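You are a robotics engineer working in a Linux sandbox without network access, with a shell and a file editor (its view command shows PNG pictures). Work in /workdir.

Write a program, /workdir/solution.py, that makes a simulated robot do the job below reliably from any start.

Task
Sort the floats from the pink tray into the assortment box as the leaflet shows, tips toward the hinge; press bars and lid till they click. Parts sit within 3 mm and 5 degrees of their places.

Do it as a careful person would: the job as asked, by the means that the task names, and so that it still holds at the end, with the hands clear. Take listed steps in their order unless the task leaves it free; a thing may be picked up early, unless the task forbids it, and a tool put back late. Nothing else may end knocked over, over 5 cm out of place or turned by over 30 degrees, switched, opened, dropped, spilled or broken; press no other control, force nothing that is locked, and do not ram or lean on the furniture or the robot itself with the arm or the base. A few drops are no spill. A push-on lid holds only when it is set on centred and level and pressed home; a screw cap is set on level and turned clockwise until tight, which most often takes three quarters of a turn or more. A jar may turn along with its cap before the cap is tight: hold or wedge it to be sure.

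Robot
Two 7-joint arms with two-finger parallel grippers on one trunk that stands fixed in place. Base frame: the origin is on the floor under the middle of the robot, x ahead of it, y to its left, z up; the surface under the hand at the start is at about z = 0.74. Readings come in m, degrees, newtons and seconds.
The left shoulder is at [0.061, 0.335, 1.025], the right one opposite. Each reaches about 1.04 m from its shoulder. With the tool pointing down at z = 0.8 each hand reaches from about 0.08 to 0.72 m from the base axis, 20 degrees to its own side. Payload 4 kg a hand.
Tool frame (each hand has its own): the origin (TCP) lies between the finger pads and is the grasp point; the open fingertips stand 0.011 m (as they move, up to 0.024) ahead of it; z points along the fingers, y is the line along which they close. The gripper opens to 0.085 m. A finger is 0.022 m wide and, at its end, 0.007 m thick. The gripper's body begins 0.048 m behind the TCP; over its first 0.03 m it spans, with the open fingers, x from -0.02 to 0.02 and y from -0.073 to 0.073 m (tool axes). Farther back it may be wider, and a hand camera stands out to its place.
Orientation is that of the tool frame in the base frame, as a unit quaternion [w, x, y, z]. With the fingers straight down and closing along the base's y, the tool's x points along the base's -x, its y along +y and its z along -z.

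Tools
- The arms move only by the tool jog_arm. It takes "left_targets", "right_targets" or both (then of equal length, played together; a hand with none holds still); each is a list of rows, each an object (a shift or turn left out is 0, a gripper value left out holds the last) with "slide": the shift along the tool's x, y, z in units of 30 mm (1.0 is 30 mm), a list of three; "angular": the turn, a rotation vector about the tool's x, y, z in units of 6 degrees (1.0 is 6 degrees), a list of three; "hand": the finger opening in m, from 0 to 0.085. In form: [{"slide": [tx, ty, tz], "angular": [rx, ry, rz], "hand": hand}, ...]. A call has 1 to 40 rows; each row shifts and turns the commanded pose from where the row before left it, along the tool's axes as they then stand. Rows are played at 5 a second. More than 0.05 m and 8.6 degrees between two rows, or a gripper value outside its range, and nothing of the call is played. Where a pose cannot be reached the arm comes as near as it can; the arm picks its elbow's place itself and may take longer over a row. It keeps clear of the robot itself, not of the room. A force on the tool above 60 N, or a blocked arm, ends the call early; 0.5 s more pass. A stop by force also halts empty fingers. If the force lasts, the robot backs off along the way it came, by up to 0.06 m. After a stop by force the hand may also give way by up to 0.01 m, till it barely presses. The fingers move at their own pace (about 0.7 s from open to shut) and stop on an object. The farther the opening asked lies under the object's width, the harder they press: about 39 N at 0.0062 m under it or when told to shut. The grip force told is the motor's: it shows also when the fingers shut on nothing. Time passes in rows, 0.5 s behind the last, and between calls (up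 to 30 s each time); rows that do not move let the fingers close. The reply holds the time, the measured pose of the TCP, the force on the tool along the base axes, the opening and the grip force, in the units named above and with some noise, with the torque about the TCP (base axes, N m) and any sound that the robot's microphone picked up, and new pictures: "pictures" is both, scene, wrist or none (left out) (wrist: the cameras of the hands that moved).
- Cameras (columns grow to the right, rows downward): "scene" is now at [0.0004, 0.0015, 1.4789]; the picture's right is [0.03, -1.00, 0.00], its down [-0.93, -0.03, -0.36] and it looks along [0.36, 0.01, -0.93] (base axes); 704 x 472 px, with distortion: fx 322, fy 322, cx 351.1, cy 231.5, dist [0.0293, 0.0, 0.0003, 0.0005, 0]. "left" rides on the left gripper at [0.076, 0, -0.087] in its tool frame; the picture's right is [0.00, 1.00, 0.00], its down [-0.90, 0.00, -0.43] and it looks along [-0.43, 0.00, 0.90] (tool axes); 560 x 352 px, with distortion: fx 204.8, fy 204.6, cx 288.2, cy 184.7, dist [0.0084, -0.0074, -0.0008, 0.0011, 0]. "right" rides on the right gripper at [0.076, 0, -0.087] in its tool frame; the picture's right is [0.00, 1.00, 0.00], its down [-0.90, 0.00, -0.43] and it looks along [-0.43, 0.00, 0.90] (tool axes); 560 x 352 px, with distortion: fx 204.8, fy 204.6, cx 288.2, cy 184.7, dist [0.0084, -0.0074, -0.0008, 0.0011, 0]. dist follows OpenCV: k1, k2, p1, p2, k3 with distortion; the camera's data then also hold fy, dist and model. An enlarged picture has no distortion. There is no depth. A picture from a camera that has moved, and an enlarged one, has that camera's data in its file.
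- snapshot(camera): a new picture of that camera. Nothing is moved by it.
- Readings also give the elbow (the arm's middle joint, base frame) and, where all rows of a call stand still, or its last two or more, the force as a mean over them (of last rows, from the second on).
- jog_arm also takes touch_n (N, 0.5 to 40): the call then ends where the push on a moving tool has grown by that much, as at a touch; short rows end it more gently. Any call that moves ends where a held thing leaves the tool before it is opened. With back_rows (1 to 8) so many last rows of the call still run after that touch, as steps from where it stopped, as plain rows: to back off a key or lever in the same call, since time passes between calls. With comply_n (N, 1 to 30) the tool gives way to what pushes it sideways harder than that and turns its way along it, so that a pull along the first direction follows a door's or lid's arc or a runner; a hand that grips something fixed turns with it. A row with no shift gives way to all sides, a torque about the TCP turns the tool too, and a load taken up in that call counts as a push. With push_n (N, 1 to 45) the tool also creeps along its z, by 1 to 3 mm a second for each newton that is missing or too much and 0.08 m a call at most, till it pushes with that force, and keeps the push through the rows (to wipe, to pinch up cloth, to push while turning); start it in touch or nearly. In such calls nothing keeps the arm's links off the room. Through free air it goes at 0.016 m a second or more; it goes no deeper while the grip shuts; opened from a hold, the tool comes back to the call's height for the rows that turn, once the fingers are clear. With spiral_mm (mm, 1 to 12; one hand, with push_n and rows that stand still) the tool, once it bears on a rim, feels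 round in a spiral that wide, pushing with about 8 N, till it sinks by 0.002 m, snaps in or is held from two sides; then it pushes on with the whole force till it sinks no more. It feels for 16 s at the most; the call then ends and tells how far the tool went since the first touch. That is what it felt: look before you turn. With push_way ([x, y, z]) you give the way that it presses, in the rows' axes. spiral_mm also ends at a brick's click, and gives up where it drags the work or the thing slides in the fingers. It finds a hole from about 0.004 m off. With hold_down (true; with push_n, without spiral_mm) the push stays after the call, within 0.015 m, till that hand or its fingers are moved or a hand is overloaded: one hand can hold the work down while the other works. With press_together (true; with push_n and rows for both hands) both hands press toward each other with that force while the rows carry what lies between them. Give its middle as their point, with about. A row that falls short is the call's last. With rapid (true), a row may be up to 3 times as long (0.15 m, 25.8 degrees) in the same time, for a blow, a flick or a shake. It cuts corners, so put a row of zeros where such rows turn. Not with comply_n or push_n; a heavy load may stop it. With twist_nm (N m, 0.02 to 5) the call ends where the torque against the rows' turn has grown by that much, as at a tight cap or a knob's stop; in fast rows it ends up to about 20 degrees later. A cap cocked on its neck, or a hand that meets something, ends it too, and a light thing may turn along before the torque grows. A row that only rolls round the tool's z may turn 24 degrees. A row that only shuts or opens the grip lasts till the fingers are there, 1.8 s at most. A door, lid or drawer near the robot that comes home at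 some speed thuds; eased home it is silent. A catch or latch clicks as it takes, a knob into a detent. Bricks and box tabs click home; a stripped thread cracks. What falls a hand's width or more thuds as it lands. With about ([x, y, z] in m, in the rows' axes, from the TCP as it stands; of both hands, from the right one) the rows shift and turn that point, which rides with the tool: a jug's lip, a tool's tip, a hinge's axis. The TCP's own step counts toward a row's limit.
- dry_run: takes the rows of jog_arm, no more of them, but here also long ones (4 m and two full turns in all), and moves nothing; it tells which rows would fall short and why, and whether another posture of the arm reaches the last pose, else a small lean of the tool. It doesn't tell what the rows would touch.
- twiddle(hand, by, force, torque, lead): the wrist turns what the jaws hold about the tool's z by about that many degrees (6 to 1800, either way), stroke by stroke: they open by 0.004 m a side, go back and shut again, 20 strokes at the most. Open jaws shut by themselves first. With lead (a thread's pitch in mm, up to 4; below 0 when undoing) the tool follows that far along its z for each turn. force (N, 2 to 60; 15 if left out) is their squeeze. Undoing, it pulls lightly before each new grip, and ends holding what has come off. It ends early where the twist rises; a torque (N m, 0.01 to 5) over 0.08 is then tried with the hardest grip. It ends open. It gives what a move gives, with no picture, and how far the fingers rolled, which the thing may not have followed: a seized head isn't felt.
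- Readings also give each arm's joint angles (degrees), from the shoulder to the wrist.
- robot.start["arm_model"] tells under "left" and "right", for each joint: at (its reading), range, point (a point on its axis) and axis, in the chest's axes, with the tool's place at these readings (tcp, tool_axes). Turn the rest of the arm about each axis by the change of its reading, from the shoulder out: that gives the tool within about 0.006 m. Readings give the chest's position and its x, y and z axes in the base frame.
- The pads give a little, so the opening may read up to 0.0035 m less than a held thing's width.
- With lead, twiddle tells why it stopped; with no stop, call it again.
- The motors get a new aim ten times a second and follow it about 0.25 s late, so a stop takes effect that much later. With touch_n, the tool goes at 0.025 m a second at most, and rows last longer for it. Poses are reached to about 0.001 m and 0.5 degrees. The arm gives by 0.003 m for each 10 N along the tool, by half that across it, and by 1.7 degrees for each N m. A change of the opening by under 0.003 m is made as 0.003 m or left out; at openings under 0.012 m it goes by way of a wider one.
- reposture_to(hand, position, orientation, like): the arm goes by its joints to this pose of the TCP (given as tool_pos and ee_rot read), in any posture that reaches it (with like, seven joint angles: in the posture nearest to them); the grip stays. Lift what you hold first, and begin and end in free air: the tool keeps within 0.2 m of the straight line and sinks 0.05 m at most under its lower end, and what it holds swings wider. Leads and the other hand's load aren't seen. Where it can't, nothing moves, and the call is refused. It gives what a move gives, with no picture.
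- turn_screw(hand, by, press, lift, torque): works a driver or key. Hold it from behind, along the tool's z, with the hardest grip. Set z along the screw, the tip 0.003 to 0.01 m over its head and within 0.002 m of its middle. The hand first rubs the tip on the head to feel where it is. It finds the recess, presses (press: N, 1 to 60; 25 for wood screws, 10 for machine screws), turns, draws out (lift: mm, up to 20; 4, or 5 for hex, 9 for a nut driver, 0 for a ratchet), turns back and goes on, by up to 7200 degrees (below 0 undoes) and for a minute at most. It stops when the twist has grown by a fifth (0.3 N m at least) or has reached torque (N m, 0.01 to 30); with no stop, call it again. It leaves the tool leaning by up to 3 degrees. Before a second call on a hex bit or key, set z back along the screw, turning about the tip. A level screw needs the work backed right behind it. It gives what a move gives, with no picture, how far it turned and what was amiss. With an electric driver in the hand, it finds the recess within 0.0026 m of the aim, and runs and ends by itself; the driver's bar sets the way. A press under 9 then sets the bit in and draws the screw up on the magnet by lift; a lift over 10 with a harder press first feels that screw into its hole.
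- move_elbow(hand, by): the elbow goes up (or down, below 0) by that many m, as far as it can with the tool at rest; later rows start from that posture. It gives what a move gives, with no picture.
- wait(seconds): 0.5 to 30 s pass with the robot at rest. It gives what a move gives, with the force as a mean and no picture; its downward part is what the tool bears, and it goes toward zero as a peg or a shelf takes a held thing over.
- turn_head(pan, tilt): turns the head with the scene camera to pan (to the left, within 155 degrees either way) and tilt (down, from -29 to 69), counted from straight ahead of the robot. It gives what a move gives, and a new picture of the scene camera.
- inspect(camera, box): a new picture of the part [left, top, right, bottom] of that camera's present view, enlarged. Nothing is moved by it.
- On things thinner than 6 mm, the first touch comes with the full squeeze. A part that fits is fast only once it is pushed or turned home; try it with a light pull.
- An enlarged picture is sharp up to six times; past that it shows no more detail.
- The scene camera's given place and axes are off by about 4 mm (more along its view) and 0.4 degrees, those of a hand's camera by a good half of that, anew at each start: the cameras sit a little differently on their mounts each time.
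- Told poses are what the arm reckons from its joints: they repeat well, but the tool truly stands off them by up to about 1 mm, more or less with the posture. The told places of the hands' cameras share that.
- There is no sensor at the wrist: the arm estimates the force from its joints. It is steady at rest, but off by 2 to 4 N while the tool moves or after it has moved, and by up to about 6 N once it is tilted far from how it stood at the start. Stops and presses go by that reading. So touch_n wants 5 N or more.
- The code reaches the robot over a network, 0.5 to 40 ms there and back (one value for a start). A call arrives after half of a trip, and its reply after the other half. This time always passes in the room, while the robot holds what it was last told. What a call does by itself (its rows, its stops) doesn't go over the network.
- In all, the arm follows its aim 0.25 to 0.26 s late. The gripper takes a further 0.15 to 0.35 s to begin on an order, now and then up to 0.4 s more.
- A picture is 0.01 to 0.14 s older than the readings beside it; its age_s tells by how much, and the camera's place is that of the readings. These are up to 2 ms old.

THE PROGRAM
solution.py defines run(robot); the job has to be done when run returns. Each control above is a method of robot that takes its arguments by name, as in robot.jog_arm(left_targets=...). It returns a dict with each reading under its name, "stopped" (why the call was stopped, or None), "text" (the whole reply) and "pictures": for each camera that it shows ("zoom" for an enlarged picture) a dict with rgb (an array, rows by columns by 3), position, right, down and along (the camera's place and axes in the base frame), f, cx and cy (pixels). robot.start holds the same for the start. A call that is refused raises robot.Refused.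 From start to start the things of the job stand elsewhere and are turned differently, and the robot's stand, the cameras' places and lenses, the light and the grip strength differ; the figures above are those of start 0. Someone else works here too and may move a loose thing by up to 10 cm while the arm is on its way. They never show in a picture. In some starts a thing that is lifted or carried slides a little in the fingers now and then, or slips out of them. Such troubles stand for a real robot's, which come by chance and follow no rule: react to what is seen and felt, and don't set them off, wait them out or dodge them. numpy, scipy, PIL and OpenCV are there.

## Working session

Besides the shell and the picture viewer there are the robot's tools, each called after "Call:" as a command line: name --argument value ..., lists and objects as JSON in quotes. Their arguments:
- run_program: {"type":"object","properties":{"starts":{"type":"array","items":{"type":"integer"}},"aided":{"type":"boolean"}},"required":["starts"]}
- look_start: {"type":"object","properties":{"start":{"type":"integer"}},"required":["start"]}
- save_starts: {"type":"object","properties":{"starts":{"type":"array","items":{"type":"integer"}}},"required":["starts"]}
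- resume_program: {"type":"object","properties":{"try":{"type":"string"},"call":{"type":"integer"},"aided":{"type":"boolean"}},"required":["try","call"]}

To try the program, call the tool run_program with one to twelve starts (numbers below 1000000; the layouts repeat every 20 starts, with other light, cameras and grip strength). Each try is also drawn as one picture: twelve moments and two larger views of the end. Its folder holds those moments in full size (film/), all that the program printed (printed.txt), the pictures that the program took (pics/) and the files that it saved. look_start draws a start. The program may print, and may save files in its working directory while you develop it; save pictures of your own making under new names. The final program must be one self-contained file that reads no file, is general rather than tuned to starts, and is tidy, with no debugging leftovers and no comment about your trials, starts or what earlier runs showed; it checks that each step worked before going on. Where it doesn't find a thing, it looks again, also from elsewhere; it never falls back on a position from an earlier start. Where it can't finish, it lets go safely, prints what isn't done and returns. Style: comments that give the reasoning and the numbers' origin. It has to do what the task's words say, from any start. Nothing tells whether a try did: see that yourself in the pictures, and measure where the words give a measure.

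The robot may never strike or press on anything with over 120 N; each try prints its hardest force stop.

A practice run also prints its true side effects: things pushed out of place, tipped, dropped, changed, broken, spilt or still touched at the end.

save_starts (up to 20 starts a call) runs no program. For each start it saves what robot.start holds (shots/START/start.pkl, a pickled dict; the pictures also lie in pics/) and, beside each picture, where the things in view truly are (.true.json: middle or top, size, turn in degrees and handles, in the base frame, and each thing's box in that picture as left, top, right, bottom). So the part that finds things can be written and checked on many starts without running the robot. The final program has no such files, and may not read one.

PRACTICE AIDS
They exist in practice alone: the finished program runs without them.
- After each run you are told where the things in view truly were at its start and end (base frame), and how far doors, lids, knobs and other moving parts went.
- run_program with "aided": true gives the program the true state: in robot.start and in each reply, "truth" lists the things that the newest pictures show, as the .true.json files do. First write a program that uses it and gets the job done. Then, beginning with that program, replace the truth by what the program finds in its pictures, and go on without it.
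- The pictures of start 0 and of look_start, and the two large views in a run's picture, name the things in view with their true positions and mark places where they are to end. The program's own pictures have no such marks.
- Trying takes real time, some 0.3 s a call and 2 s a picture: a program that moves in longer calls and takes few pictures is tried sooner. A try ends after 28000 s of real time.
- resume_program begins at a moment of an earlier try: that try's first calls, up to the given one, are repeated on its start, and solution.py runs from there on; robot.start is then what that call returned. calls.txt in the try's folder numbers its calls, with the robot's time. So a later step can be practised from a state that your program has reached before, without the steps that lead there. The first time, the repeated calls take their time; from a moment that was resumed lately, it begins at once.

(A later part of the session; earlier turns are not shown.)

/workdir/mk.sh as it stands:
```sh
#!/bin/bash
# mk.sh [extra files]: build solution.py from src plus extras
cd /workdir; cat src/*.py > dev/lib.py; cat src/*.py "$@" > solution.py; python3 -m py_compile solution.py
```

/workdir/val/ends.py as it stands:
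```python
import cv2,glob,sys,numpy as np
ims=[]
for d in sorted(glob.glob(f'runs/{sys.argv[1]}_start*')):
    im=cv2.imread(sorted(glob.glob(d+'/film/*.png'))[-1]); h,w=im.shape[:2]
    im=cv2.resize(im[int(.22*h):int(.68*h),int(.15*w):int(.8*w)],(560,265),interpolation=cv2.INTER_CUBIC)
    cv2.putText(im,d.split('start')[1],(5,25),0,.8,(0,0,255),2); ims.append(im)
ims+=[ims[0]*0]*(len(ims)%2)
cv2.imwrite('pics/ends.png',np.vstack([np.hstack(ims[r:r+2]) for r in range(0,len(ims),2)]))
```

View /workdir/pics/ends.png

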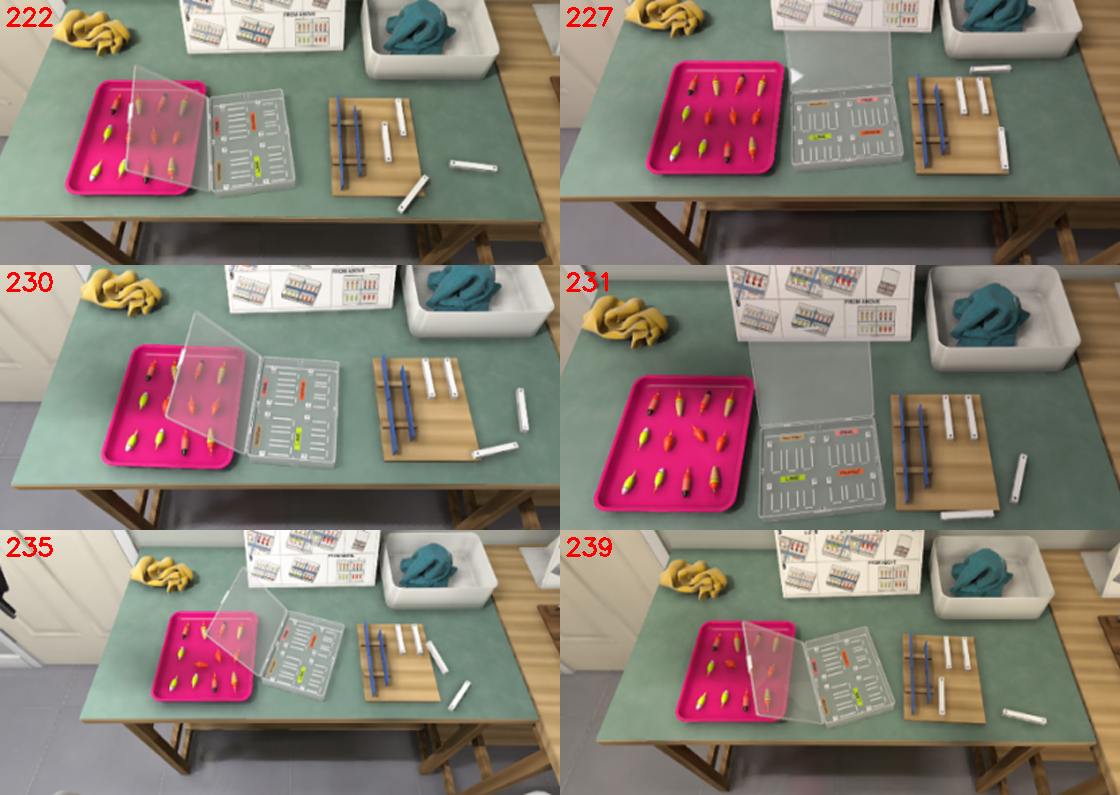

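```bash
cd /workdir && ./mk.sh && awk 'length>120' solution.py; md5sum solution.py; cp solution.py old/solution_candidate_052.py; tail -9 solution.py
```

```text
30a5a0eda17411e1295090c03bb483a8  solution.py

def run(robot):
    job = Job(robot)
    try:
        job.work()
    except Trouble as trouble:
        print(f"Giving up: {trouble}.")
    finally:
        job.finish()
```

Call:
run_program --starts '[250,251,252,253,254,255,256,257,258,259]'

```text
start 250: the program ran to its end; ended at 1558 s after 812 calls; force stops 0; side effects: none; picture: runs/052_start250/film.png
truly, at the start (base frame, m): assortment box middle [0.456, 0.007, 0.757], turned -5.0 degrees; big wooden float middle [0.558, 0.181, 0.751], turned -9.0 degrees; big wooden float middle [0.562, 0.291, 0.751], turned 10.0 degrees; big wooden float middle [0.385, 0.188, 0.751], turned -171.0 degrees; big pink float middle [0.559, 0.236, 0.75], turned 168.0 degrees; big pink float middle [0.564, 0.346, 0.75], turned -9.0 degrees; big pink float middle [0.388, 0.243, 0.75], turned 5.0 degrees; big lime float middle [0.478, 0.349, 0.751], turned 175.0 degrees; big lime float middle [0.39, 0.298, 0.751], turned 176.0 degrees; big lime float middle [0.391, 0.353, 0.751], turned -18.0 degrees; big orange float middle [0.474, 0.295, 0.753], turned -5.0 degrees; big orange float middle [0.47, 0.185, 0.753], turned -15.0 degrees; big orange float middle [0.472, 0.239, 0.753], turned 12.0 degrees; long divider middle [0.472, -0.195, 0.761], turned 0.0 degrees; short divider middle [0.472, -0.235, 0.761], turned 0.0 degrees; keeper bar middle [0.463, -0.489, 0.746], turned 170.0 degrees
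truly, at the end (base frame, m): assortment box middle [0.463, 0.012, 0.757], turned -6.0 degrees; big wooden float middle [0.409, 0.057, 0.75], turned 85.0 degrees; big wooden float middle [0.378, 0.06, 0.75], turned 84.0 degrees; big wooden float middle [0.441, 0.053, 0.75], turned 84.0 degrees; big pink float middle [0.494, 0.047, 0.749], turned 84.0 degrees; big pink float middle [0.524, 0.043, 0.749], turned 84.0 degrees; big pink float middle [0.555, 0.04, 0.749], turned 84.0 degrees; big lime float middle [0.432, -0.029, 0.75], turned 84.0 degrees; big lime float middle [0.401, -0.026, 0.75], turned 85.0 degrees; big lime float middle [0.369, -0.022, 0.75], turned 84.0 degrees; big orange float middle [0.485, -0.033, 0.752], turned 83.0 degrees; big orange float middle [0.549, -0.04, 0.752], turned 83.0 degrees; big orange float middle [0.516, -0.036, 0.752], turned 83.0 degrees; long divider middle [0.463, 0.013, 0.756], turned -6.0 degrees; short divider middle [0.463, 0.013, 0.756], turned 84.0 degrees; keeper bar middle [0.528, 0.068, 0.763], turned 174.0 degrees
Trying again: the fingers have not caught the orange float.
Trying again: the fingers have not caught the orange float.
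Trying again: there was no room to take the orange float.
Trying again: the fingers have not caught the orange float.
Trying again: there was no room to take the orange float.
The box is filled and shut.

start 251: the program ran to its end; ended at 1074 s after 626 calls; force stops 0; side effects: none; picture: runs/052_start251/film.png
truly, at the start (base frame, m): assortment box middle [0.326, 0.073, 0.757], turned -84.0 degrees; big wooden float middle [0.475, 0.281, 0.751], turned -8.0 degrees; big wooden float middle [0.477, 0.391, 0.751], turned 12.0 degrees; big wooden float middle [0.302, 0.284, 0.751], turned -170.0 degrees; big pink float middle [0.475, 0.336, 0.75], turned 169.0 degrees; big pink float middle [0.478, 0.446, 0.75], turned -8.0 degrees; big pink float middle [0.304, 0.339, 0.75], turned 6.0 degrees; big lime float middle [0.392, 0.447, 0.751], turned 176.0 degrees; big lime float middle [0.305, 0.394, 0.751], turned 177.0 degrees; big lime float middle [0.305, 0.449, 0.751], turned -17.0 degrees; big orange float middle [0.389, 0.392, 0.753], turned -4.0 degrees; big orange float middle [0.387, 0.283, 0.753], turned -14.0 degrees; big orange float middle [0.404, 0.336, 0.753], turned 40.0 degrees; long divider middle [0.372, -0.095, 0.761], turned 0.0 degrees; short divider middle [0.372, -0.135, 0.761], turned 0.0 degrees; keeper bar middle [0.309, -0.323, 0.746], turned 158.0 degrees
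truly, at the end (base frame, m): assortment box middle [0.325, 0.074, 0.757], turned -84.0 degrees; big wooden float middle [0.357, 0.136, 0.75], turned 6.0 degrees; big wooden float middle [0.354, 0.168, 0.75], turned 5.0 degrees; big wooden float middle [0.362, 0.105, 0.75], turned 6.0 degrees; big pink float middle [0.367, 0.051, 0.749], turned 6.0 degrees; big pink float middle [0.369, 0.02, 0.749], turned 7.0 degrees; big pink float middle [0.373, -0.01, 0.749], turned 7.0 degrees; big lime float middle [0.276, 0.126, 0.75], turned 5.0 degrees; big lime float middle [0.279, 0.095, 0.75], turned 7.0 degrees; big lime float middle [0.272, 0.158, 0.75], turned 5.0 degrees; big orange float middle [0.293, -0.019, 0.752], turned 6.0 degrees; big orange float middle [0.29, 0.012, 0.752], turned 6.0 degrees; big orange float middle [0.286, 0.043, 0.752], turned 6.0 degrees; long divider middle [0.326, 0.075, 0.756], turned 96.0 degrees; short divider middle [0.326, 0.074, 0.756], turned 6.0 degrees; keeper bar middle [0.294, 0.129, 0.763], turned -84.0 degrees
The box is filled and shut.

start 252: the program ran to its end; ended at 1146 s after 681 calls; force stops 0; side effects: none; picture: runs/052_start252/film.png
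truly, at the start (base frame, m): assortment box middle [0.453, -0.001, 0.757], turned -88.0 degrees; big wooden float middle [0.573, 0.183, 0.751], turned -7.0 degrees; big wooden float middle [0.573, 0.293, 0.751], turned 13.0 degrees; big wooden float middle [0.4, 0.183, 0.751], turned -169.0 degrees; big pink float middle [0.573, 0.238, 0.75], turned 170.0 degrees; big pink float middle [0.573, 0.348, 0.75], turned -7.0 degrees; big pink float middle [0.401, 0.238, 0.75], turned 7.0 degrees; big lime float middle [0.488, 0.348, 0.751], turned 177.0 degrees; big lime float middle [0.402, 0.293, 0.751], turned 178.0 degrees; big lime float middle [0.4, 0.348, 0.751], turned -16.0 degrees; big orange float middle [0.485, 0.293, 0.753], turned -3.0 degrees; big orange float middle [0.485, 0.183, 0.753], turned -13.0 degrees; big orange float middle [0.485, 0.237, 0.753], turned 14.0 degrees; long divider middle [0.472, -0.195, 0.761], turned 0.0 degrees; short divider middle [0.472, -0.235, 0.761], turned 0.0 degrees; keeper bar middle [0.459, -0.415, 0.746], turned -163.0 degrees
truly, at the end (base frame, m): assortment box middle [0.456, 0.0, 0.757], turned -88.0 degrees; big wooden float middle [0.494, 0.06, 0.75], turned 4.0 degrees; big wooden float middle [0.491, 0.092, 0.75], turned 3.0 degrees; big wooden float middle [0.495, 0.028, 0.75], turned 3.0 degrees; big pink float middle [0.495, -0.026, 0.749], turned 2.0 degrees; big pink float middle [0.496, -0.058, 0.749], turned 2.0 degrees; big pink float middle [0.498, -0.088, 0.749], turned 2.0 degrees; big lime float middle [0.41, 0.056, 0.75], turned 3.0 degrees; big lime float middle [0.411, 0.025, 0.75], turned 3.0 degrees; big lime float middle [0.409, 0.088, 0.75], turned 3.0 degrees; big orange float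 middle [0.415, -0.028, 0.752], turned 2.0 degrees; big orange float middle [0.417, -0.091, 0.752], turned 0.0 degrees; big orange float middle [0.416, -0.06, 0.752], turned 0.0 degrees; long divider middle [0.457, 0.0, 0.756], turned -88.0 degrees; short divider middle [0.457, 0.0, 0.756], turned 2.0 degrees; keeper bar middle [0.516, 0.061, 0.763], turned 92.0 degrees
Trying again: the short divider does not go down into its place.
Trying again: the keeper bar is no longer where it was.
The box is filled and shut.

start 253: the program ran to its end; ended at 1154 s after 642 calls; force stops 0; side effects: none; picture: runs/052_start253/film.png
truly, at the start (base frame, m): assortment box middle [0.485, 0.049, 0.757], turned -2.0 degrees; big wooden float middle [0.623, 0.232, 0.751], turned -7.0 degrees; big wooden float middle [0.623, 0.343, 0.751], turned 13.0 degrees; big wooden float middle [0.451, 0.232, 0.751], turned -169.0 degrees; big pink float middle [0.623, 0.288, 0.75], turned 170.0 degrees; big pink float middle [0.623, 0.397, 0.75], turned -7.0 degrees; big pink float middle [0.451, 0.288, 0.75], turned 7.0 degrees; big lime float middle [0.538, 0.397, 0.751], turned 177.0 degrees; big lime float middle [0.452, 0.342, 0.751], turned 178.0 degrees; big lime float middle [0.45, 0.398, 0.751], turned -16.0 degrees; big orange float middle [0.535, 0.343, 0.753], turned -3.0 degrees; big orange float middle [0.535, 0.233, 0.753], turned -13.0 degrees; big orange float middle [0.507, 0.297, 0.753], turned -82.0 degrees; long divider middle [0.522, -0.145, 0.761], turned 0.0 degrees; short divider middle [0.522, -0.185, 0.761], turned 0.0 degrees; keeper bar middle [0.4, -0.322, 0.754], turned 87.0 degrees
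truly, at the end (base frame, m): assortment box middle [0.491, 0.056, 0.757], turned -1.0 degrees; big wooden float middle [0.465, 0.095, 0.75], turned 88.0 degrees; big wooden float middle [0.402, 0.098, 0.75], turned 88.0 degrees; big wooden float middle [0.434, 0.097, 0.75], turned 88.0 degrees; big pink float middle [0.519, 0.093, 0.749], turned 89.0 degrees; big pink float middle [0.55, 0.092, 0.749], turned 88.0 degrees; big pink float middle [0.582, 0.092, 0.749], turned 89.0 degrees; big lime float middle [0.43, 0.014, 0.75], turned 91.0 degrees; big lime float middle [0.463, 0.014, 0.75], turned 87.0 degrees; big lime float middle [0.399, 0.014, 0.75], turned 89.0 degrees; big orange float middle [0.516, 0.012, 0.752], turned 88.0 degrees; big orange float middle [0.578, 0.012, 0.752], turned 92.0 degrees; big orange float middle [0.547, 0.012, 0.752], turned 89.0 degrees; long divider middle [0.49, 0.056, 0.756], turned -1.0 degrees; short divider middle [0.49, 0.057, 0.756], turned 89.0 degrees; keeper bar middle [0.551, 0.116, 0.763], turned 179.0 degrees
The box is filled and shut.

start 254: the program ran to its end; ended at 1036 s after 613 calls; force stops 0; side effects: none; picture: runs/052_start254/film.png
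truly, at the start (base frame, m): assortment box middle [0.331, 0.045, 0.757], turned -89.0 degrees; big wooden float middle [0.473, 0.232, 0.751], turned -7.0 degrees; big wooden float middle [0.473, 0.343, 0.751], turned 13.0 degrees; big wooden float middle [0.301, 0.232, 0.751], turned -169.0 degrees; big pink float middle [0.473, 0.288, 0.75], turned 170.0 degrees; big pink float middle [0.473, 0.397, 0.75], turned -7.0 degrees; big pink float middle [0.301, 0.288, 0.75], turned 7.0 degrees; big lime float middle [0.388, 0.397, 0.751], turned 177.0 degrees; big lime float middle [0.302, 0.342, 0.751], turned 178.0 degrees; big lime float middle [0.3, 0.398, 0.751], turned -16.0 degrees; big orange float middle [0.385, 0.343, 0.753], turned -3.0 degrees; big orange float middle [0.385, 0.233, 0.753], turned -13.0 degrees; big orange float middle [0.385, 0.287, 0.753], turned 14.0 degrees; long divider middle [0.372, -0.145, 0.761], turned 0.0 degrees; short divider middle [0.372, -0.185, 0.761], turned 0.0 degrees; keeper bar middle [0.261, -0.353, 0.746], turned 161.0 degrees
truly, at the end (base frame, m): assortment box middle [0.335, 0.048, 0.757], turned -89.0 degrees; big wooden float middle [0.373, 0.075, 0.75], turned 2.0 degrees; big wooden float middle [0.371, 0.138, 0.75], turned 0.0 degrees; big wooden float middle [0.372, 0.107, 0.75], turned 2.0 degrees; big pink float middle [0.374, -0.009, 0.749], turned 1.0 degrees; big pink float middle [0.373, 0.022, 0.749], turned 1.0 degrees; big pink float middle [0.374, -0.041, 0.749], turned 1.0 degrees; big lime float middle [0.289, 0.106, 0.75], turned 2.0 degrees; big lime float middle [0.29, 0.074, 0.75], turned 1.0 degrees; big lime float middle [0.289, 0.136, 0.75], turned 1.0 degrees; big orange float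 middle [0.293, 0.02, 0.752], turned 1.0 degrees; big orange float middle [0.293, -0.01, 0.752], turned 0.0 degrees; big orange float middle [0.294, -0.041, 0.752], turned 1.0 degrees; long divider middle [0.335, 0.048, 0.756], turned -89.0 degrees; short divider middle [0.335, 0.048, 0.756], turned 1.0 degrees; keeper bar middle [0.311, -0.011, 0.763], turned 91.0 degrees
The box is filled and shut.

start 255: the program ran to its end; ended at 977 s after 561 calls; force stops 0; side effects: none; picture: runs/052_start255/film.png
truly, at the start (base frame, m): assortment box middle [0.536, -0.013, 0.757], turned -17.0 degrees; big wooden float middle [0.623, 0.182, 0.751], turned -7.0 degrees; big wooden float middle [0.623, 0.293, 0.751], turned 13.0 degrees; big wooden float middle [0.451, 0.182, 0.751], turned -169.0 degrees; big pink float middle [0.623, 0.238, 0.75], turned 170.0 degrees; big pink float middle [0.623, 0.347, 0.75], turned -7.0 degrees; big pink float middle [0.451, 0.238, 0.75], turned 7.0 degrees; big lime float middle [0.538, 0.347, 0.751], turned 177.0 degrees; big lime float middle [0.452, 0.292, 0.751], turned 178.0 degrees; big lime float middle [0.45, 0.348, 0.751], turned -16.0 degrees; big orange float middle [0.504, 0.286, 0.753], turned 85.0 degrees; big orange float middle [0.535, 0.183, 0.753], turned -13.0 degrees; big orange float middle [0.535, 0.237, 0.753], turned 14.0 degrees; long divider middle [0.522, -0.195, 0.761], turned 0.0 degrees; short divider middle [0.522, -0.235, 0.761], turned 0.0 degrees; keeper bar middle [0.528, -0.392, 0.75], turned -161.0 degrees
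truly, at the end (base frame, m): assortment box middle [0.543, -0.01, 0.757], turned -17.0 degrees; big wooden float middle [0.529, 0.035, 0.75], turned 74.0 degrees; big wooden float middle [0.47, 0.053, 0.75], turned 72.0 degrees; big wooden float middle [0.5, 0.044, 0.75], turned 73.0 degrees; big pink float middle [0.58, 0.017, 0.749], turned 72.0 degrees; big pink float middle [0.61, 0.009, 0.749], turned 72.0 degrees; big pink float middle [0.641, -0.001, 0.749], turned 73.0 degrees; big lime float middle [0.475, -0.036, 0.75], turned 72.0 degrees; big lime float middle [0.505, -0.045, 0.75], turned 73.0 degrees; big lime float middle [0.444, -0.026, 0.75], turned 75.0 degrees; big orange float middle [0.556, -0.058, 0.752], turned 74.0 degrees; big orange float middle [0.616, -0.077, 0.752], turned 73.0 degrees; big orange float middle [0.586, -0.068, 0.752], turned 74.0 degrees; long divider middle [0.544, -0.01, 0.756], turned -17.0 degrees; short divider middle [0.543, -0.01, 0.756], turned 73.0 degrees; keeper bar middle [0.592, -0.051, 0.763], turned -17.0 degrees
The box is filled and shut.

start 256: the program ran to its end; ended at 1136 s after 676 calls; force stops 0; side effects: none; picture: runs/052_start256/film.png
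truly, at the start (base frame, m): assortment box middle [0.43, 0.029, 0.757], turned -83.0 degrees; big wooden float middle [0.573, 0.232, 0.751], turned -7.0 degrees; big wooden float middle [0.573, 0.343, 0.751], turned 13.0 degrees; big wooden float middle [0.401, 0.232, 0.751], turned -169.0 degrees; big pink float middle [0.573, 0.288, 0.75], turned 170.0 degrees; big pink float middle [0.573, 0.397, 0.75], turned -7.0 degrees; big pink float middle [0.401, 0.288, 0.75], turned 7.0 degrees; big lime float middle [0.488, 0.397, 0.751], turned 177.0 degrees; big lime float middle [0.402, 0.342, 0.751], turned 178.0 degrees; big lime float middle [0.4, 0.398, 0.751], turned -16.0 degrees; big orange float middle [0.501, 0.339, 0.753], turned -106.0 degrees; big orange float middle [0.485, 0.233, 0.753], turned -13.0 degrees; big orange float middle [0.485, 0.287, 0.753], turned 14.0 degrees; long divider middle [0.472, -0.145, 0.761], turned 0.0 degrees; short divider middle [0.472, -0.185, 0.761], turned 0.0 degrees; keeper bar middle [0.449, -0.35, 0.746], turned -169.0 degrees
truly, at the end (base frame, m): assortment box middle [0.436, 0.031, 0.757], turned -83.0 degrees; big wooden float middle [0.467, 0.094, 0.75], turned 9.0 degrees; big wooden float middle [0.464, 0.125, 0.75], turned 7.0 degrees; big wooden float middle [0.472, 0.062, 0.75], turned 8.0 degrees; big pink float middle [0.476, 0.009, 0.749], turned 7.0 degrees; big pink float middle [0.481, -0.022, 0.749], turned 7.0 degrees; big pink float middle [0.484, -0.055, 0.749], turned 7.0 degrees; big lime float middle [0.386, 0.083, 0.75], turned 8.0 degrees; big lime float middle [0.388, 0.052, 0.75], turned 7.0 degrees; big lime float middle [0.381, 0.115, 0.75], turned 7.0 degrees; big orange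 float middle [0.404, -0.062, 0.752], turned 7.0 degrees; big orange float middle [0.397, -0.001, 0.752], turned 7.0 degrees; big orange float middle [0.401, -0.032, 0.752], turned 7.0 degrees; long divider middle [0.437, 0.031, 0.756], turned 97.0 degrees; short divider middle [0.437, 0.031, 0.756], turned 7.0 degrees; keeper bar middle [0.491, 0.096, 0.763], turned 97.0 degrees
Trying again: the short divider does not go down into its place.
The box is filled and shut.

start 257: the program ran to its end; ended at 1034 s after 595 calls; force stops 0; side effects: none; picture: runs/052_start257/film.png
truly, at the start (base frame, m): assortment box middle [0.451, 0.044, 0.757], turned -87.0 degrees; big wooden float middle [0.573, 0.233, 0.751], turned -7.0 degrees; big wooden float middle [0.573, 0.343, 0.751], turned 13.0 degrees; big wooden float middle [0.4, 0.233, 0.751], turned -169.0 degrees; big pink float middle [0.573, 0.288, 0.75], turned 170.0 degrees; big pink float middle [0.573, 0.398, 0.75], turned -7.0 degrees; big pink float middle [0.401, 0.288, 0.75], turned 7.0 degrees; big lime float middle [0.488, 0.398, 0.751], turned 177.0 degrees; big lime float middle [0.402, 0.343, 0.751], turned 178.0 degrees; big lime float middle [0.4, 0.398, 0.751], turned -16.0 degrees; big orange float middle [0.485, 0.343, 0.753], turned -3.0 degrees; big orange float middle [0.485, 0.233, 0.753], turned -13.0 degrees; big orange float middle [0.485, 0.287, 0.753], turned 14.0 degrees; long divider middle [0.472, -0.145, 0.761], turned 0.0 degrees; short divider middle [0.472, -0.185, 0.761], turned 0.0 degrees; keeper bar middle [0.377, -0.424, 0.746], turned 83.0 degrees
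truly, at the end (base frame, m): assortment box middle [0.453, 0.043, 0.757], turned -86.0 degrees; big wooden float middle [0.489, 0.073, 0.75], turned 4.0 degrees; big wooden float middle [0.486, 0.136, 0.75], turned 4.0 degrees; big wooden float middle [0.488, 0.105, 0.75], turned 5.0 degrees; big pink float middle [0.493, 0.019, 0.749], turned 3.0 degrees; big pink float middle [0.495, -0.013, 0.749], turned 4.0 degrees; big pink float middle [0.497, -0.044, 0.749], turned 4.0 degrees; big lime float middle [0.405, 0.098, 0.75], turned 5.0 degrees; big lime float middle [0.407, 0.067, 0.75], turned 4.0 degrees; big lime float middle [0.403, 0.129, 0.75], turned 4.0 degrees; big orange float middle [0.412, 0.014, 0.752], turned 3.0 degrees; big orange float middle [0.415, -0.017, 0.752], turned 3.0 degrees; big orange float middle [0.416, -0.048, 0.752], turned 4.0 degrees; long divider middle [0.454, 0.044, 0.756], turned -86.0 degrees; short divider middle [0.454, 0.044, 0.756], turned 4.0 degrees; keeper bar middle [0.512, 0.106, 0.763], turned -86.0 degrees
Trying again: the keeper bar is no longer where it was.
The box is filled and shut.

start 258: the program ran to its end; ended at 1053 s after 615 calls; force stops 0; side effects: none; picture: runs/052_start258/film.png
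truly, at the start (base frame, m): assortment box middle [0.361, -0.006, 0.757], turned -89.0 degrees; big wooden float middle [0.523, 0.183, 0.751], turned -7.0 degrees; big wooden float middle [0.523, 0.293, 0.751], turned 13.0 degrees; big wooden float middle [0.35, 0.183, 0.751], turned -169.0 degrees; big pink float middle [0.523, 0.238, 0.75], turned 170.0 degrees; big pink float middle [0.523, 0.348, 0.75], turned -7.0 degrees; big pink float middle [0.351, 0.238, 0.75], turned 7.0 degrees; big lime float middle [0.438, 0.348, 0.751], turned 177.0 degrees; big lime float middle [0.352, 0.293, 0.751], turned 178.0 degrees; big lime float middle [0.35, 0.348, 0.751], turned -16.0 degrees; big orange float middle [0.435, 0.293, 0.753], turned -3.0 degrees; big orange float middle [0.435, 0.183, 0.753], turned -13.0 degrees; big orange float middle [0.453, 0.238, 0.753], turned 108.0 degrees; long divider middle [0.42, -0.191, 0.761], turned 1.0 degrees; short divider middle [0.42, -0.231, 0.761], turned 1.0 degrees; keeper bar middle [0.524, -0.431, 0.746], turned -154.0 degrees
truly, at the end (base frame, m): assortment box middle [0.366, -0.001, 0.757], turned -89.0 degrees; big wooden float middle [0.405, 0.026, 0.75], turned 0.0 degrees; big wooden float middle [0.403, 0.088, 0.75], turned 0.0 degrees; big wooden float middle [0.404, 0.057, 0.75], turned 0.0 degrees; big pink float middle [0.404, -0.06, 0.749], turned 1.0 degrees; big pink float middle [0.403, -0.028, 0.749], turned 1.0 degrees; big pink float middle [0.404, -0.09, 0.749], turned 0.0 degrees; big lime float middle [0.321, 0.056, 0.75], turned 2.0 degrees; big lime float middle [0.321, 0.025, 0.75], turned 1.0 degrees; big lime float middle [0.32, 0.088, 0.75], turned 2.0 degrees; big orange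 float middle [0.324, -0.028, 0.752], turned 1.0 degrees; big orange float middle [0.325, -0.059, 0.752], turned 0.0 degrees; big orange float middle [0.324, -0.091, 0.752], turned 1.0 degrees; long divider middle [0.367, -0.001, 0.756], turned 91.0 degrees; short divider middle [0.367, -0.001, 0.756], turned 1.0 degrees; keeper bar middle [0.34, 0.057, 0.763], turned 91.0 degrees
The box is filled and shut.

start 259: the program ran to its end; ended at 1170 s after 670 calls; force stops 0; side effects: none; picture: runs/052_start259/film.png
truly, at the start (base frame, m): assortment box middle [0.468, 0.03, 0.757], turned 17.0 degrees; big wooden float middle [0.573, 0.233, 0.751], turned -7.0 degrees; big wooden float middle [0.573, 0.343, 0.751], turned 13.0 degrees; big wooden float middle [0.4, 0.233, 0.751], turned -169.0 degrees; big pink float middle [0.573, 0.288, 0.75], turned 170.0 degrees; big pink float middle [0.573, 0.398, 0.75], turned -7.0 degrees; big pink float middle [0.401, 0.288, 0.75], turned 7.0 degrees; big lime float middle [0.488, 0.398, 0.751], turned 177.0 degrees; big lime float middle [0.402, 0.343, 0.751], turned 178.0 degrees; big lime float middle [0.4, 0.398, 0.751], turned -16.0 degrees; big orange float middle [0.499, 0.342, 0.753], turned -122.0 degrees; big orange float middle [0.485, 0.233, 0.753], turned -13.0 degrees; big orange float middle [0.485, 0.287, 0.753], turned 14.0 degrees; long divider middle [0.477, -0.138, 0.761], turned -3.0 degrees; short divider middle [0.475, -0.178, 0.761], turned -3.0 degrees; keeper bar middle [0.41, -0.21, 0.754], turned -6.0 degrees
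truly, at the end (base frame, m): assortment box middle [0.476, 0.034, 0.757], turned 18.0 degrees; big wooden float middle [0.439, 0.062, 0.75], turned 108.0 degrees; big wooden float middle [0.38, 0.043, 0.75], turned 108.0 degrees; big wooden float middle [0.408, 0.053, 0.75], turned 107.0 degrees; big pink float middle [0.491, 0.078, 0.749], turned 108.0 degrees; big pink float middle [0.52, 0.087, 0.749], turned 108.0 degrees; big pink float middle [0.55, 0.096, 0.749], turned 107.0 degrees; big lime float middle [0.433, -0.024, 0.75], turned 107.0 degrees; big lime float middle [0.464, -0.017, 0.75], turned 107.0 degrees; big lime float middle [0.405, -0.036, 0.75], turned 108.0 degrees; big orange float middle [0.573, 0.02, 0.752], turned 108.0 degrees; big orange float middle [0.514, 0.001, 0.752], turned 108.0 degrees; big orange float middle [0.544, 0.01, 0.752], turned 106.0 degrees; long divider middle [0.476, 0.035, 0.756], turned 18.0 degrees; short divider middle [0.476, 0.035, 0.756], turned 108.0 degrees; keeper bar middle [0.513, 0.111, 0.763], turned 17.0 degrees
The box is filled and shut.
```

```bash
cd /workdir && md5sum solution.py old/solution_candidate_052.py && cat > val/052.txt <<'EOF'
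250 463 12 -6 | 409 57 85, 378 60 84, 441 53 84 | 494 47 84, 524 43 84, 555 40 84 | 432 -29 84, 401 -26 85, 369 -22 84 | 485 -33 83, 549 -40 83, 516 -36 83 | 463 13 -6 | 463 13 84 | 528 68 174
251 325 74 -84 | 357 136 6, 354 168 5, 362 105 6 | 367 51 6, 369 20 7, 373 -10 7 | 276 126 5, 279 95 7, 272 158 5 | 293 -19 6, 290 12 6, 286 43 6 | 326 75 96 | 326 74 6 | 294 129 -84
252 456 0 -88 | 494 60 4, 491 92 3, 495 28 3 | 495 -26 2, 496 -58 2, 498 -88 2 | 410 56 3, 411 25 3, 409 88 3 | 415 -28 2, 417 -91 0, 416 -60 0 | 457 0 -88 | 457 0 2 | 516 61 92
253 491 56 -1 | 465 95 88, 402 98 88, 434 97 88 | 519 93 89, 550 92 88, 582 92 89 | 430 14 91, 463 14 87, 399 14 89 | 516 12 88, 578 12 92, 547 12 89 | 490 56 -1 | 490 57 89 | 551 116 179
254 335 48 -89 | 373 75 2, 371 138 0, 372 107 2 | 374 -9 1, 373 22 1, 374 -41 1 | 289 106 2, 290 74 1, 289 136 1 | 293 20 1, 293 -10 0, 294 -41 1 | 335 48 -89 | 335 48 1 | 311 -11 91
255 543 -10 -17 | 529 35 74, 470 53 72, 500 44 73 | 580 17 72, 610 9 72, 641 -1 73 | 475 -36 72, 505 -45 73, 444 -26 75 | 556 -58 74, 616 -77 73, 586 -68 74 | 544 -10 -17 | 543 -10 73 | 592 -51 -17
256 436 31 -83 | 467 94 9, 464 125 7, 472 62 8 | 476 9 7, 481 -22 7, 484 -55 7 | 386 83 8, 388 52 7, 381 115 7 | 404 -62 7, 397 -1 7, 401 -32 7 | 437 31 97 | 437 31 7 | 491 96 97
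257 453 43 -86 | 489 73 4, 486 136 4, 488 105 5 | 493 19 3, 495 -13 4, 497 -44 4 | 405 98 5, 407 67 4, 403 129 4 | 412 14 3, 415 -17 3, 416 -48 4 | 454 44 -86 | 454 44 4 | 512 106 -86
258 366 -1 -89 | 405 26 0, 403 88 0, 404 57 0 | 404 -60 1, 403 -28 1, 404 -90 0 | 321 56 2, 321 25 1, 320 88 2 | 324 -28 1, 325 -59 0, 324 -91 1 | 367 -1 91 | 367 -1 1 | 340 57 91
259 476 34 18 | 439 62 108, 380 43 108, 408 53 107 | 491 78 108, 520 87 108, 550 96 107 | 433 -24 107, 464 -17 107, 405 -36 108 | 573 20 108, 514 1 108, 544 10 106 | 476 35 18 | 476 35 108 | 513 111 17
EOF
cat val/m.py; python3 val/m.py val/052.txt; python3 val/ends.py 052
```

```text
30a5a0eda17411e1295090c03bb483a8  solution.py
30a5a0eda17411e1295090c03bb483a8  old/solution_candidate_052.py
import sys; sys.path.insert(0,'dev')
from lib import *
for line in open(sys.argv[1]):
    g=line.split('|'); n,x,y,a=map(float,g[0].split()); box=level((x*MM,y*MM,0),a); out=[]; W=[0,0]
    for part,grp in zip(FLOATS+[LONG,SHORT,BAR],g[1:]):
        used=[]; es=[]
        for it in grp.split(','):
            x,y,a=map(float,it.split()); p=box.inv()@level((x*MM,y*MM,0),a)
            pl=min((q for q in PLACES if q.part is part),key=lambda q:norm((q.pose.p-p.p)[:2]))
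            assert not any(pl is u for u in used); used.append(pl)
            es.append((norm((pl.pose.p-p.p)[:2])/MM, abs(wrap(p.yaw-pl.pose.yaw,360 if part in FLOATS else 180)), *((p.p-pl.pose.p)[:2]/MM)))
        e=np.array(es); k=e[:,0].argmax()
        out.append('%s %.1f(%+.1f,%+.1f)/%.0f'%(part.name[:4],e[k,0],e[k,2],e[k,3],e[:,1].max())); W=np.maximum(W,e[:,:2].max(0))
    print(int(n),'worst %.1f mm %.0f deg |'%tuple(W),' '.join(out))
250 worst 1.5 mm 1 deg | wood 0.9(-0.2,+0.9)/1 pink 1.2(-1.2,-0.3)/0 lime 0.7(+0.6,-0.5)/1 oran 1.2(+1.2,+0.3)/1 long 1.0(-0.1,+1.0)/0 shor 1.0(-0.1,+1.0)/0 keep 1.5(+0.5,+1.4)/0
251 worst 1.8 mm 1 deg | wood 1.8(-0.2,+1.8)/1 pink 1.7(-1.2,+1.2)/1 lime 1.5(+1.4,+0.5)/1 oran 1.7(-0.2,+1.7)/0 long 1.4(-0.9,+1.1)/0 shor 1.0(+0.1,+1.0)/0 keep 0.5(+0.3,+0.4)/0
252 worst 1.9 mm 2 deg | wood 1.9(-0.4,+1.9)/2 pink 1.2(-0.3,+1.1)/0 lime 0.7(+0.7,-0.2)/1 oran 1.1(-0.2,+1.1)/2 long 1.0(+0.0,+1.0)/0 shor 1.0(+0.0,+1.0)/0 keep 1.2(-0.6,+1.0)/0
253 worst 2.2 mm 3 deg | wood 2.2(+0.0,+2.2)/1 pink 0.8(+0.1,-0.8)/1 lime 2.1(-2.0,+0.8)/2 oran 2.1(-2.0,+0.5)/3 long 1.0(-1.0,-0.0)/0 shor 1.4(-1.0,+1.0)/0 keep 0.7(+0.7,-0.0)/0
254 worst 1.6 mm 1 deg | wood 0.8(+0.4,-0.6)/1 pink 0.6(-0.6,+0.2)/0 lime 1.3(-0.5,-1.2)/1 oran 1.6(-1.5,+0.5)/1 long 0.0(+0.0,+0.0)/0 shor 0.0(+0.0,+0.0)/0 keep 0.5(+0.3,+0.4)/0
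255 worst 1.7 mm 2 deg | wood 1.7(+1.5,+0.7)/1 pink 1.4(+1.3,-0.5)/1 lime 1.2(+0.8,-0.9)/2 oran 1.0(-0.3,+0.9)/1 long 1.0(+1.0,+0.3)/0 shor 0.0(+0.0,+0.0)/0 keep 0.8(+0.6,+0.6)/0
256 worst 1.6 mm 2 deg | wood 1.4(+0.4,+1.3)/2 pink 1.6(+1.5,-0.6)/0 lime 1.3(+0.1,-1.3)/1 oran 1.3(-1.3,-0.1)/0 long 1.0(+0.1,+1.0)/0 shor 1.0(+0.1,+1.0)/0 keep 1.5(+0.4,+1.5)/0
257 worst 2.3 mm 1 deg | wood 1.6(-1.2,+1.0)/1 pink 0.6(+0.5,+0.2)/1 lime 0.6(-0.4,-0.4)/1 oran 1.6(-1.6,-0.2)/1 long 1.4(-0.9,+1.1)/0 shor 1.4(-0.9,+1.1)/0 keep 2.3(-0.5,+2.2)/0
258 worst 1.6 mm 1 deg | wood 1.5(+1.4,+0.3)/1 pink 1.6(+1.4,-0.8)/1 lime 0.7(-0.0,-0.7)/1 oran 1.4(-1.0,+1.0)/1 long 1.0(+0.0,+1.0)/0 shor 1.0(+0.0,+1.0)/0 keep 0.5(-0.2,+0.5)/0
259 worst 2.0 mm 2 deg | wood 1.2(+1.2,+0.0)/1 pink 1.7(-0.2,-1.7)/1 lime 2.0(-0.6,+1.9)/1 oran 1.8(-1.8,-0.3)/2 long 1.0(+0.3,+1.0)/0 shor 1.0(+0.3,+1.0)/0 keep 1.0(+0.7,+0.7)/1
```

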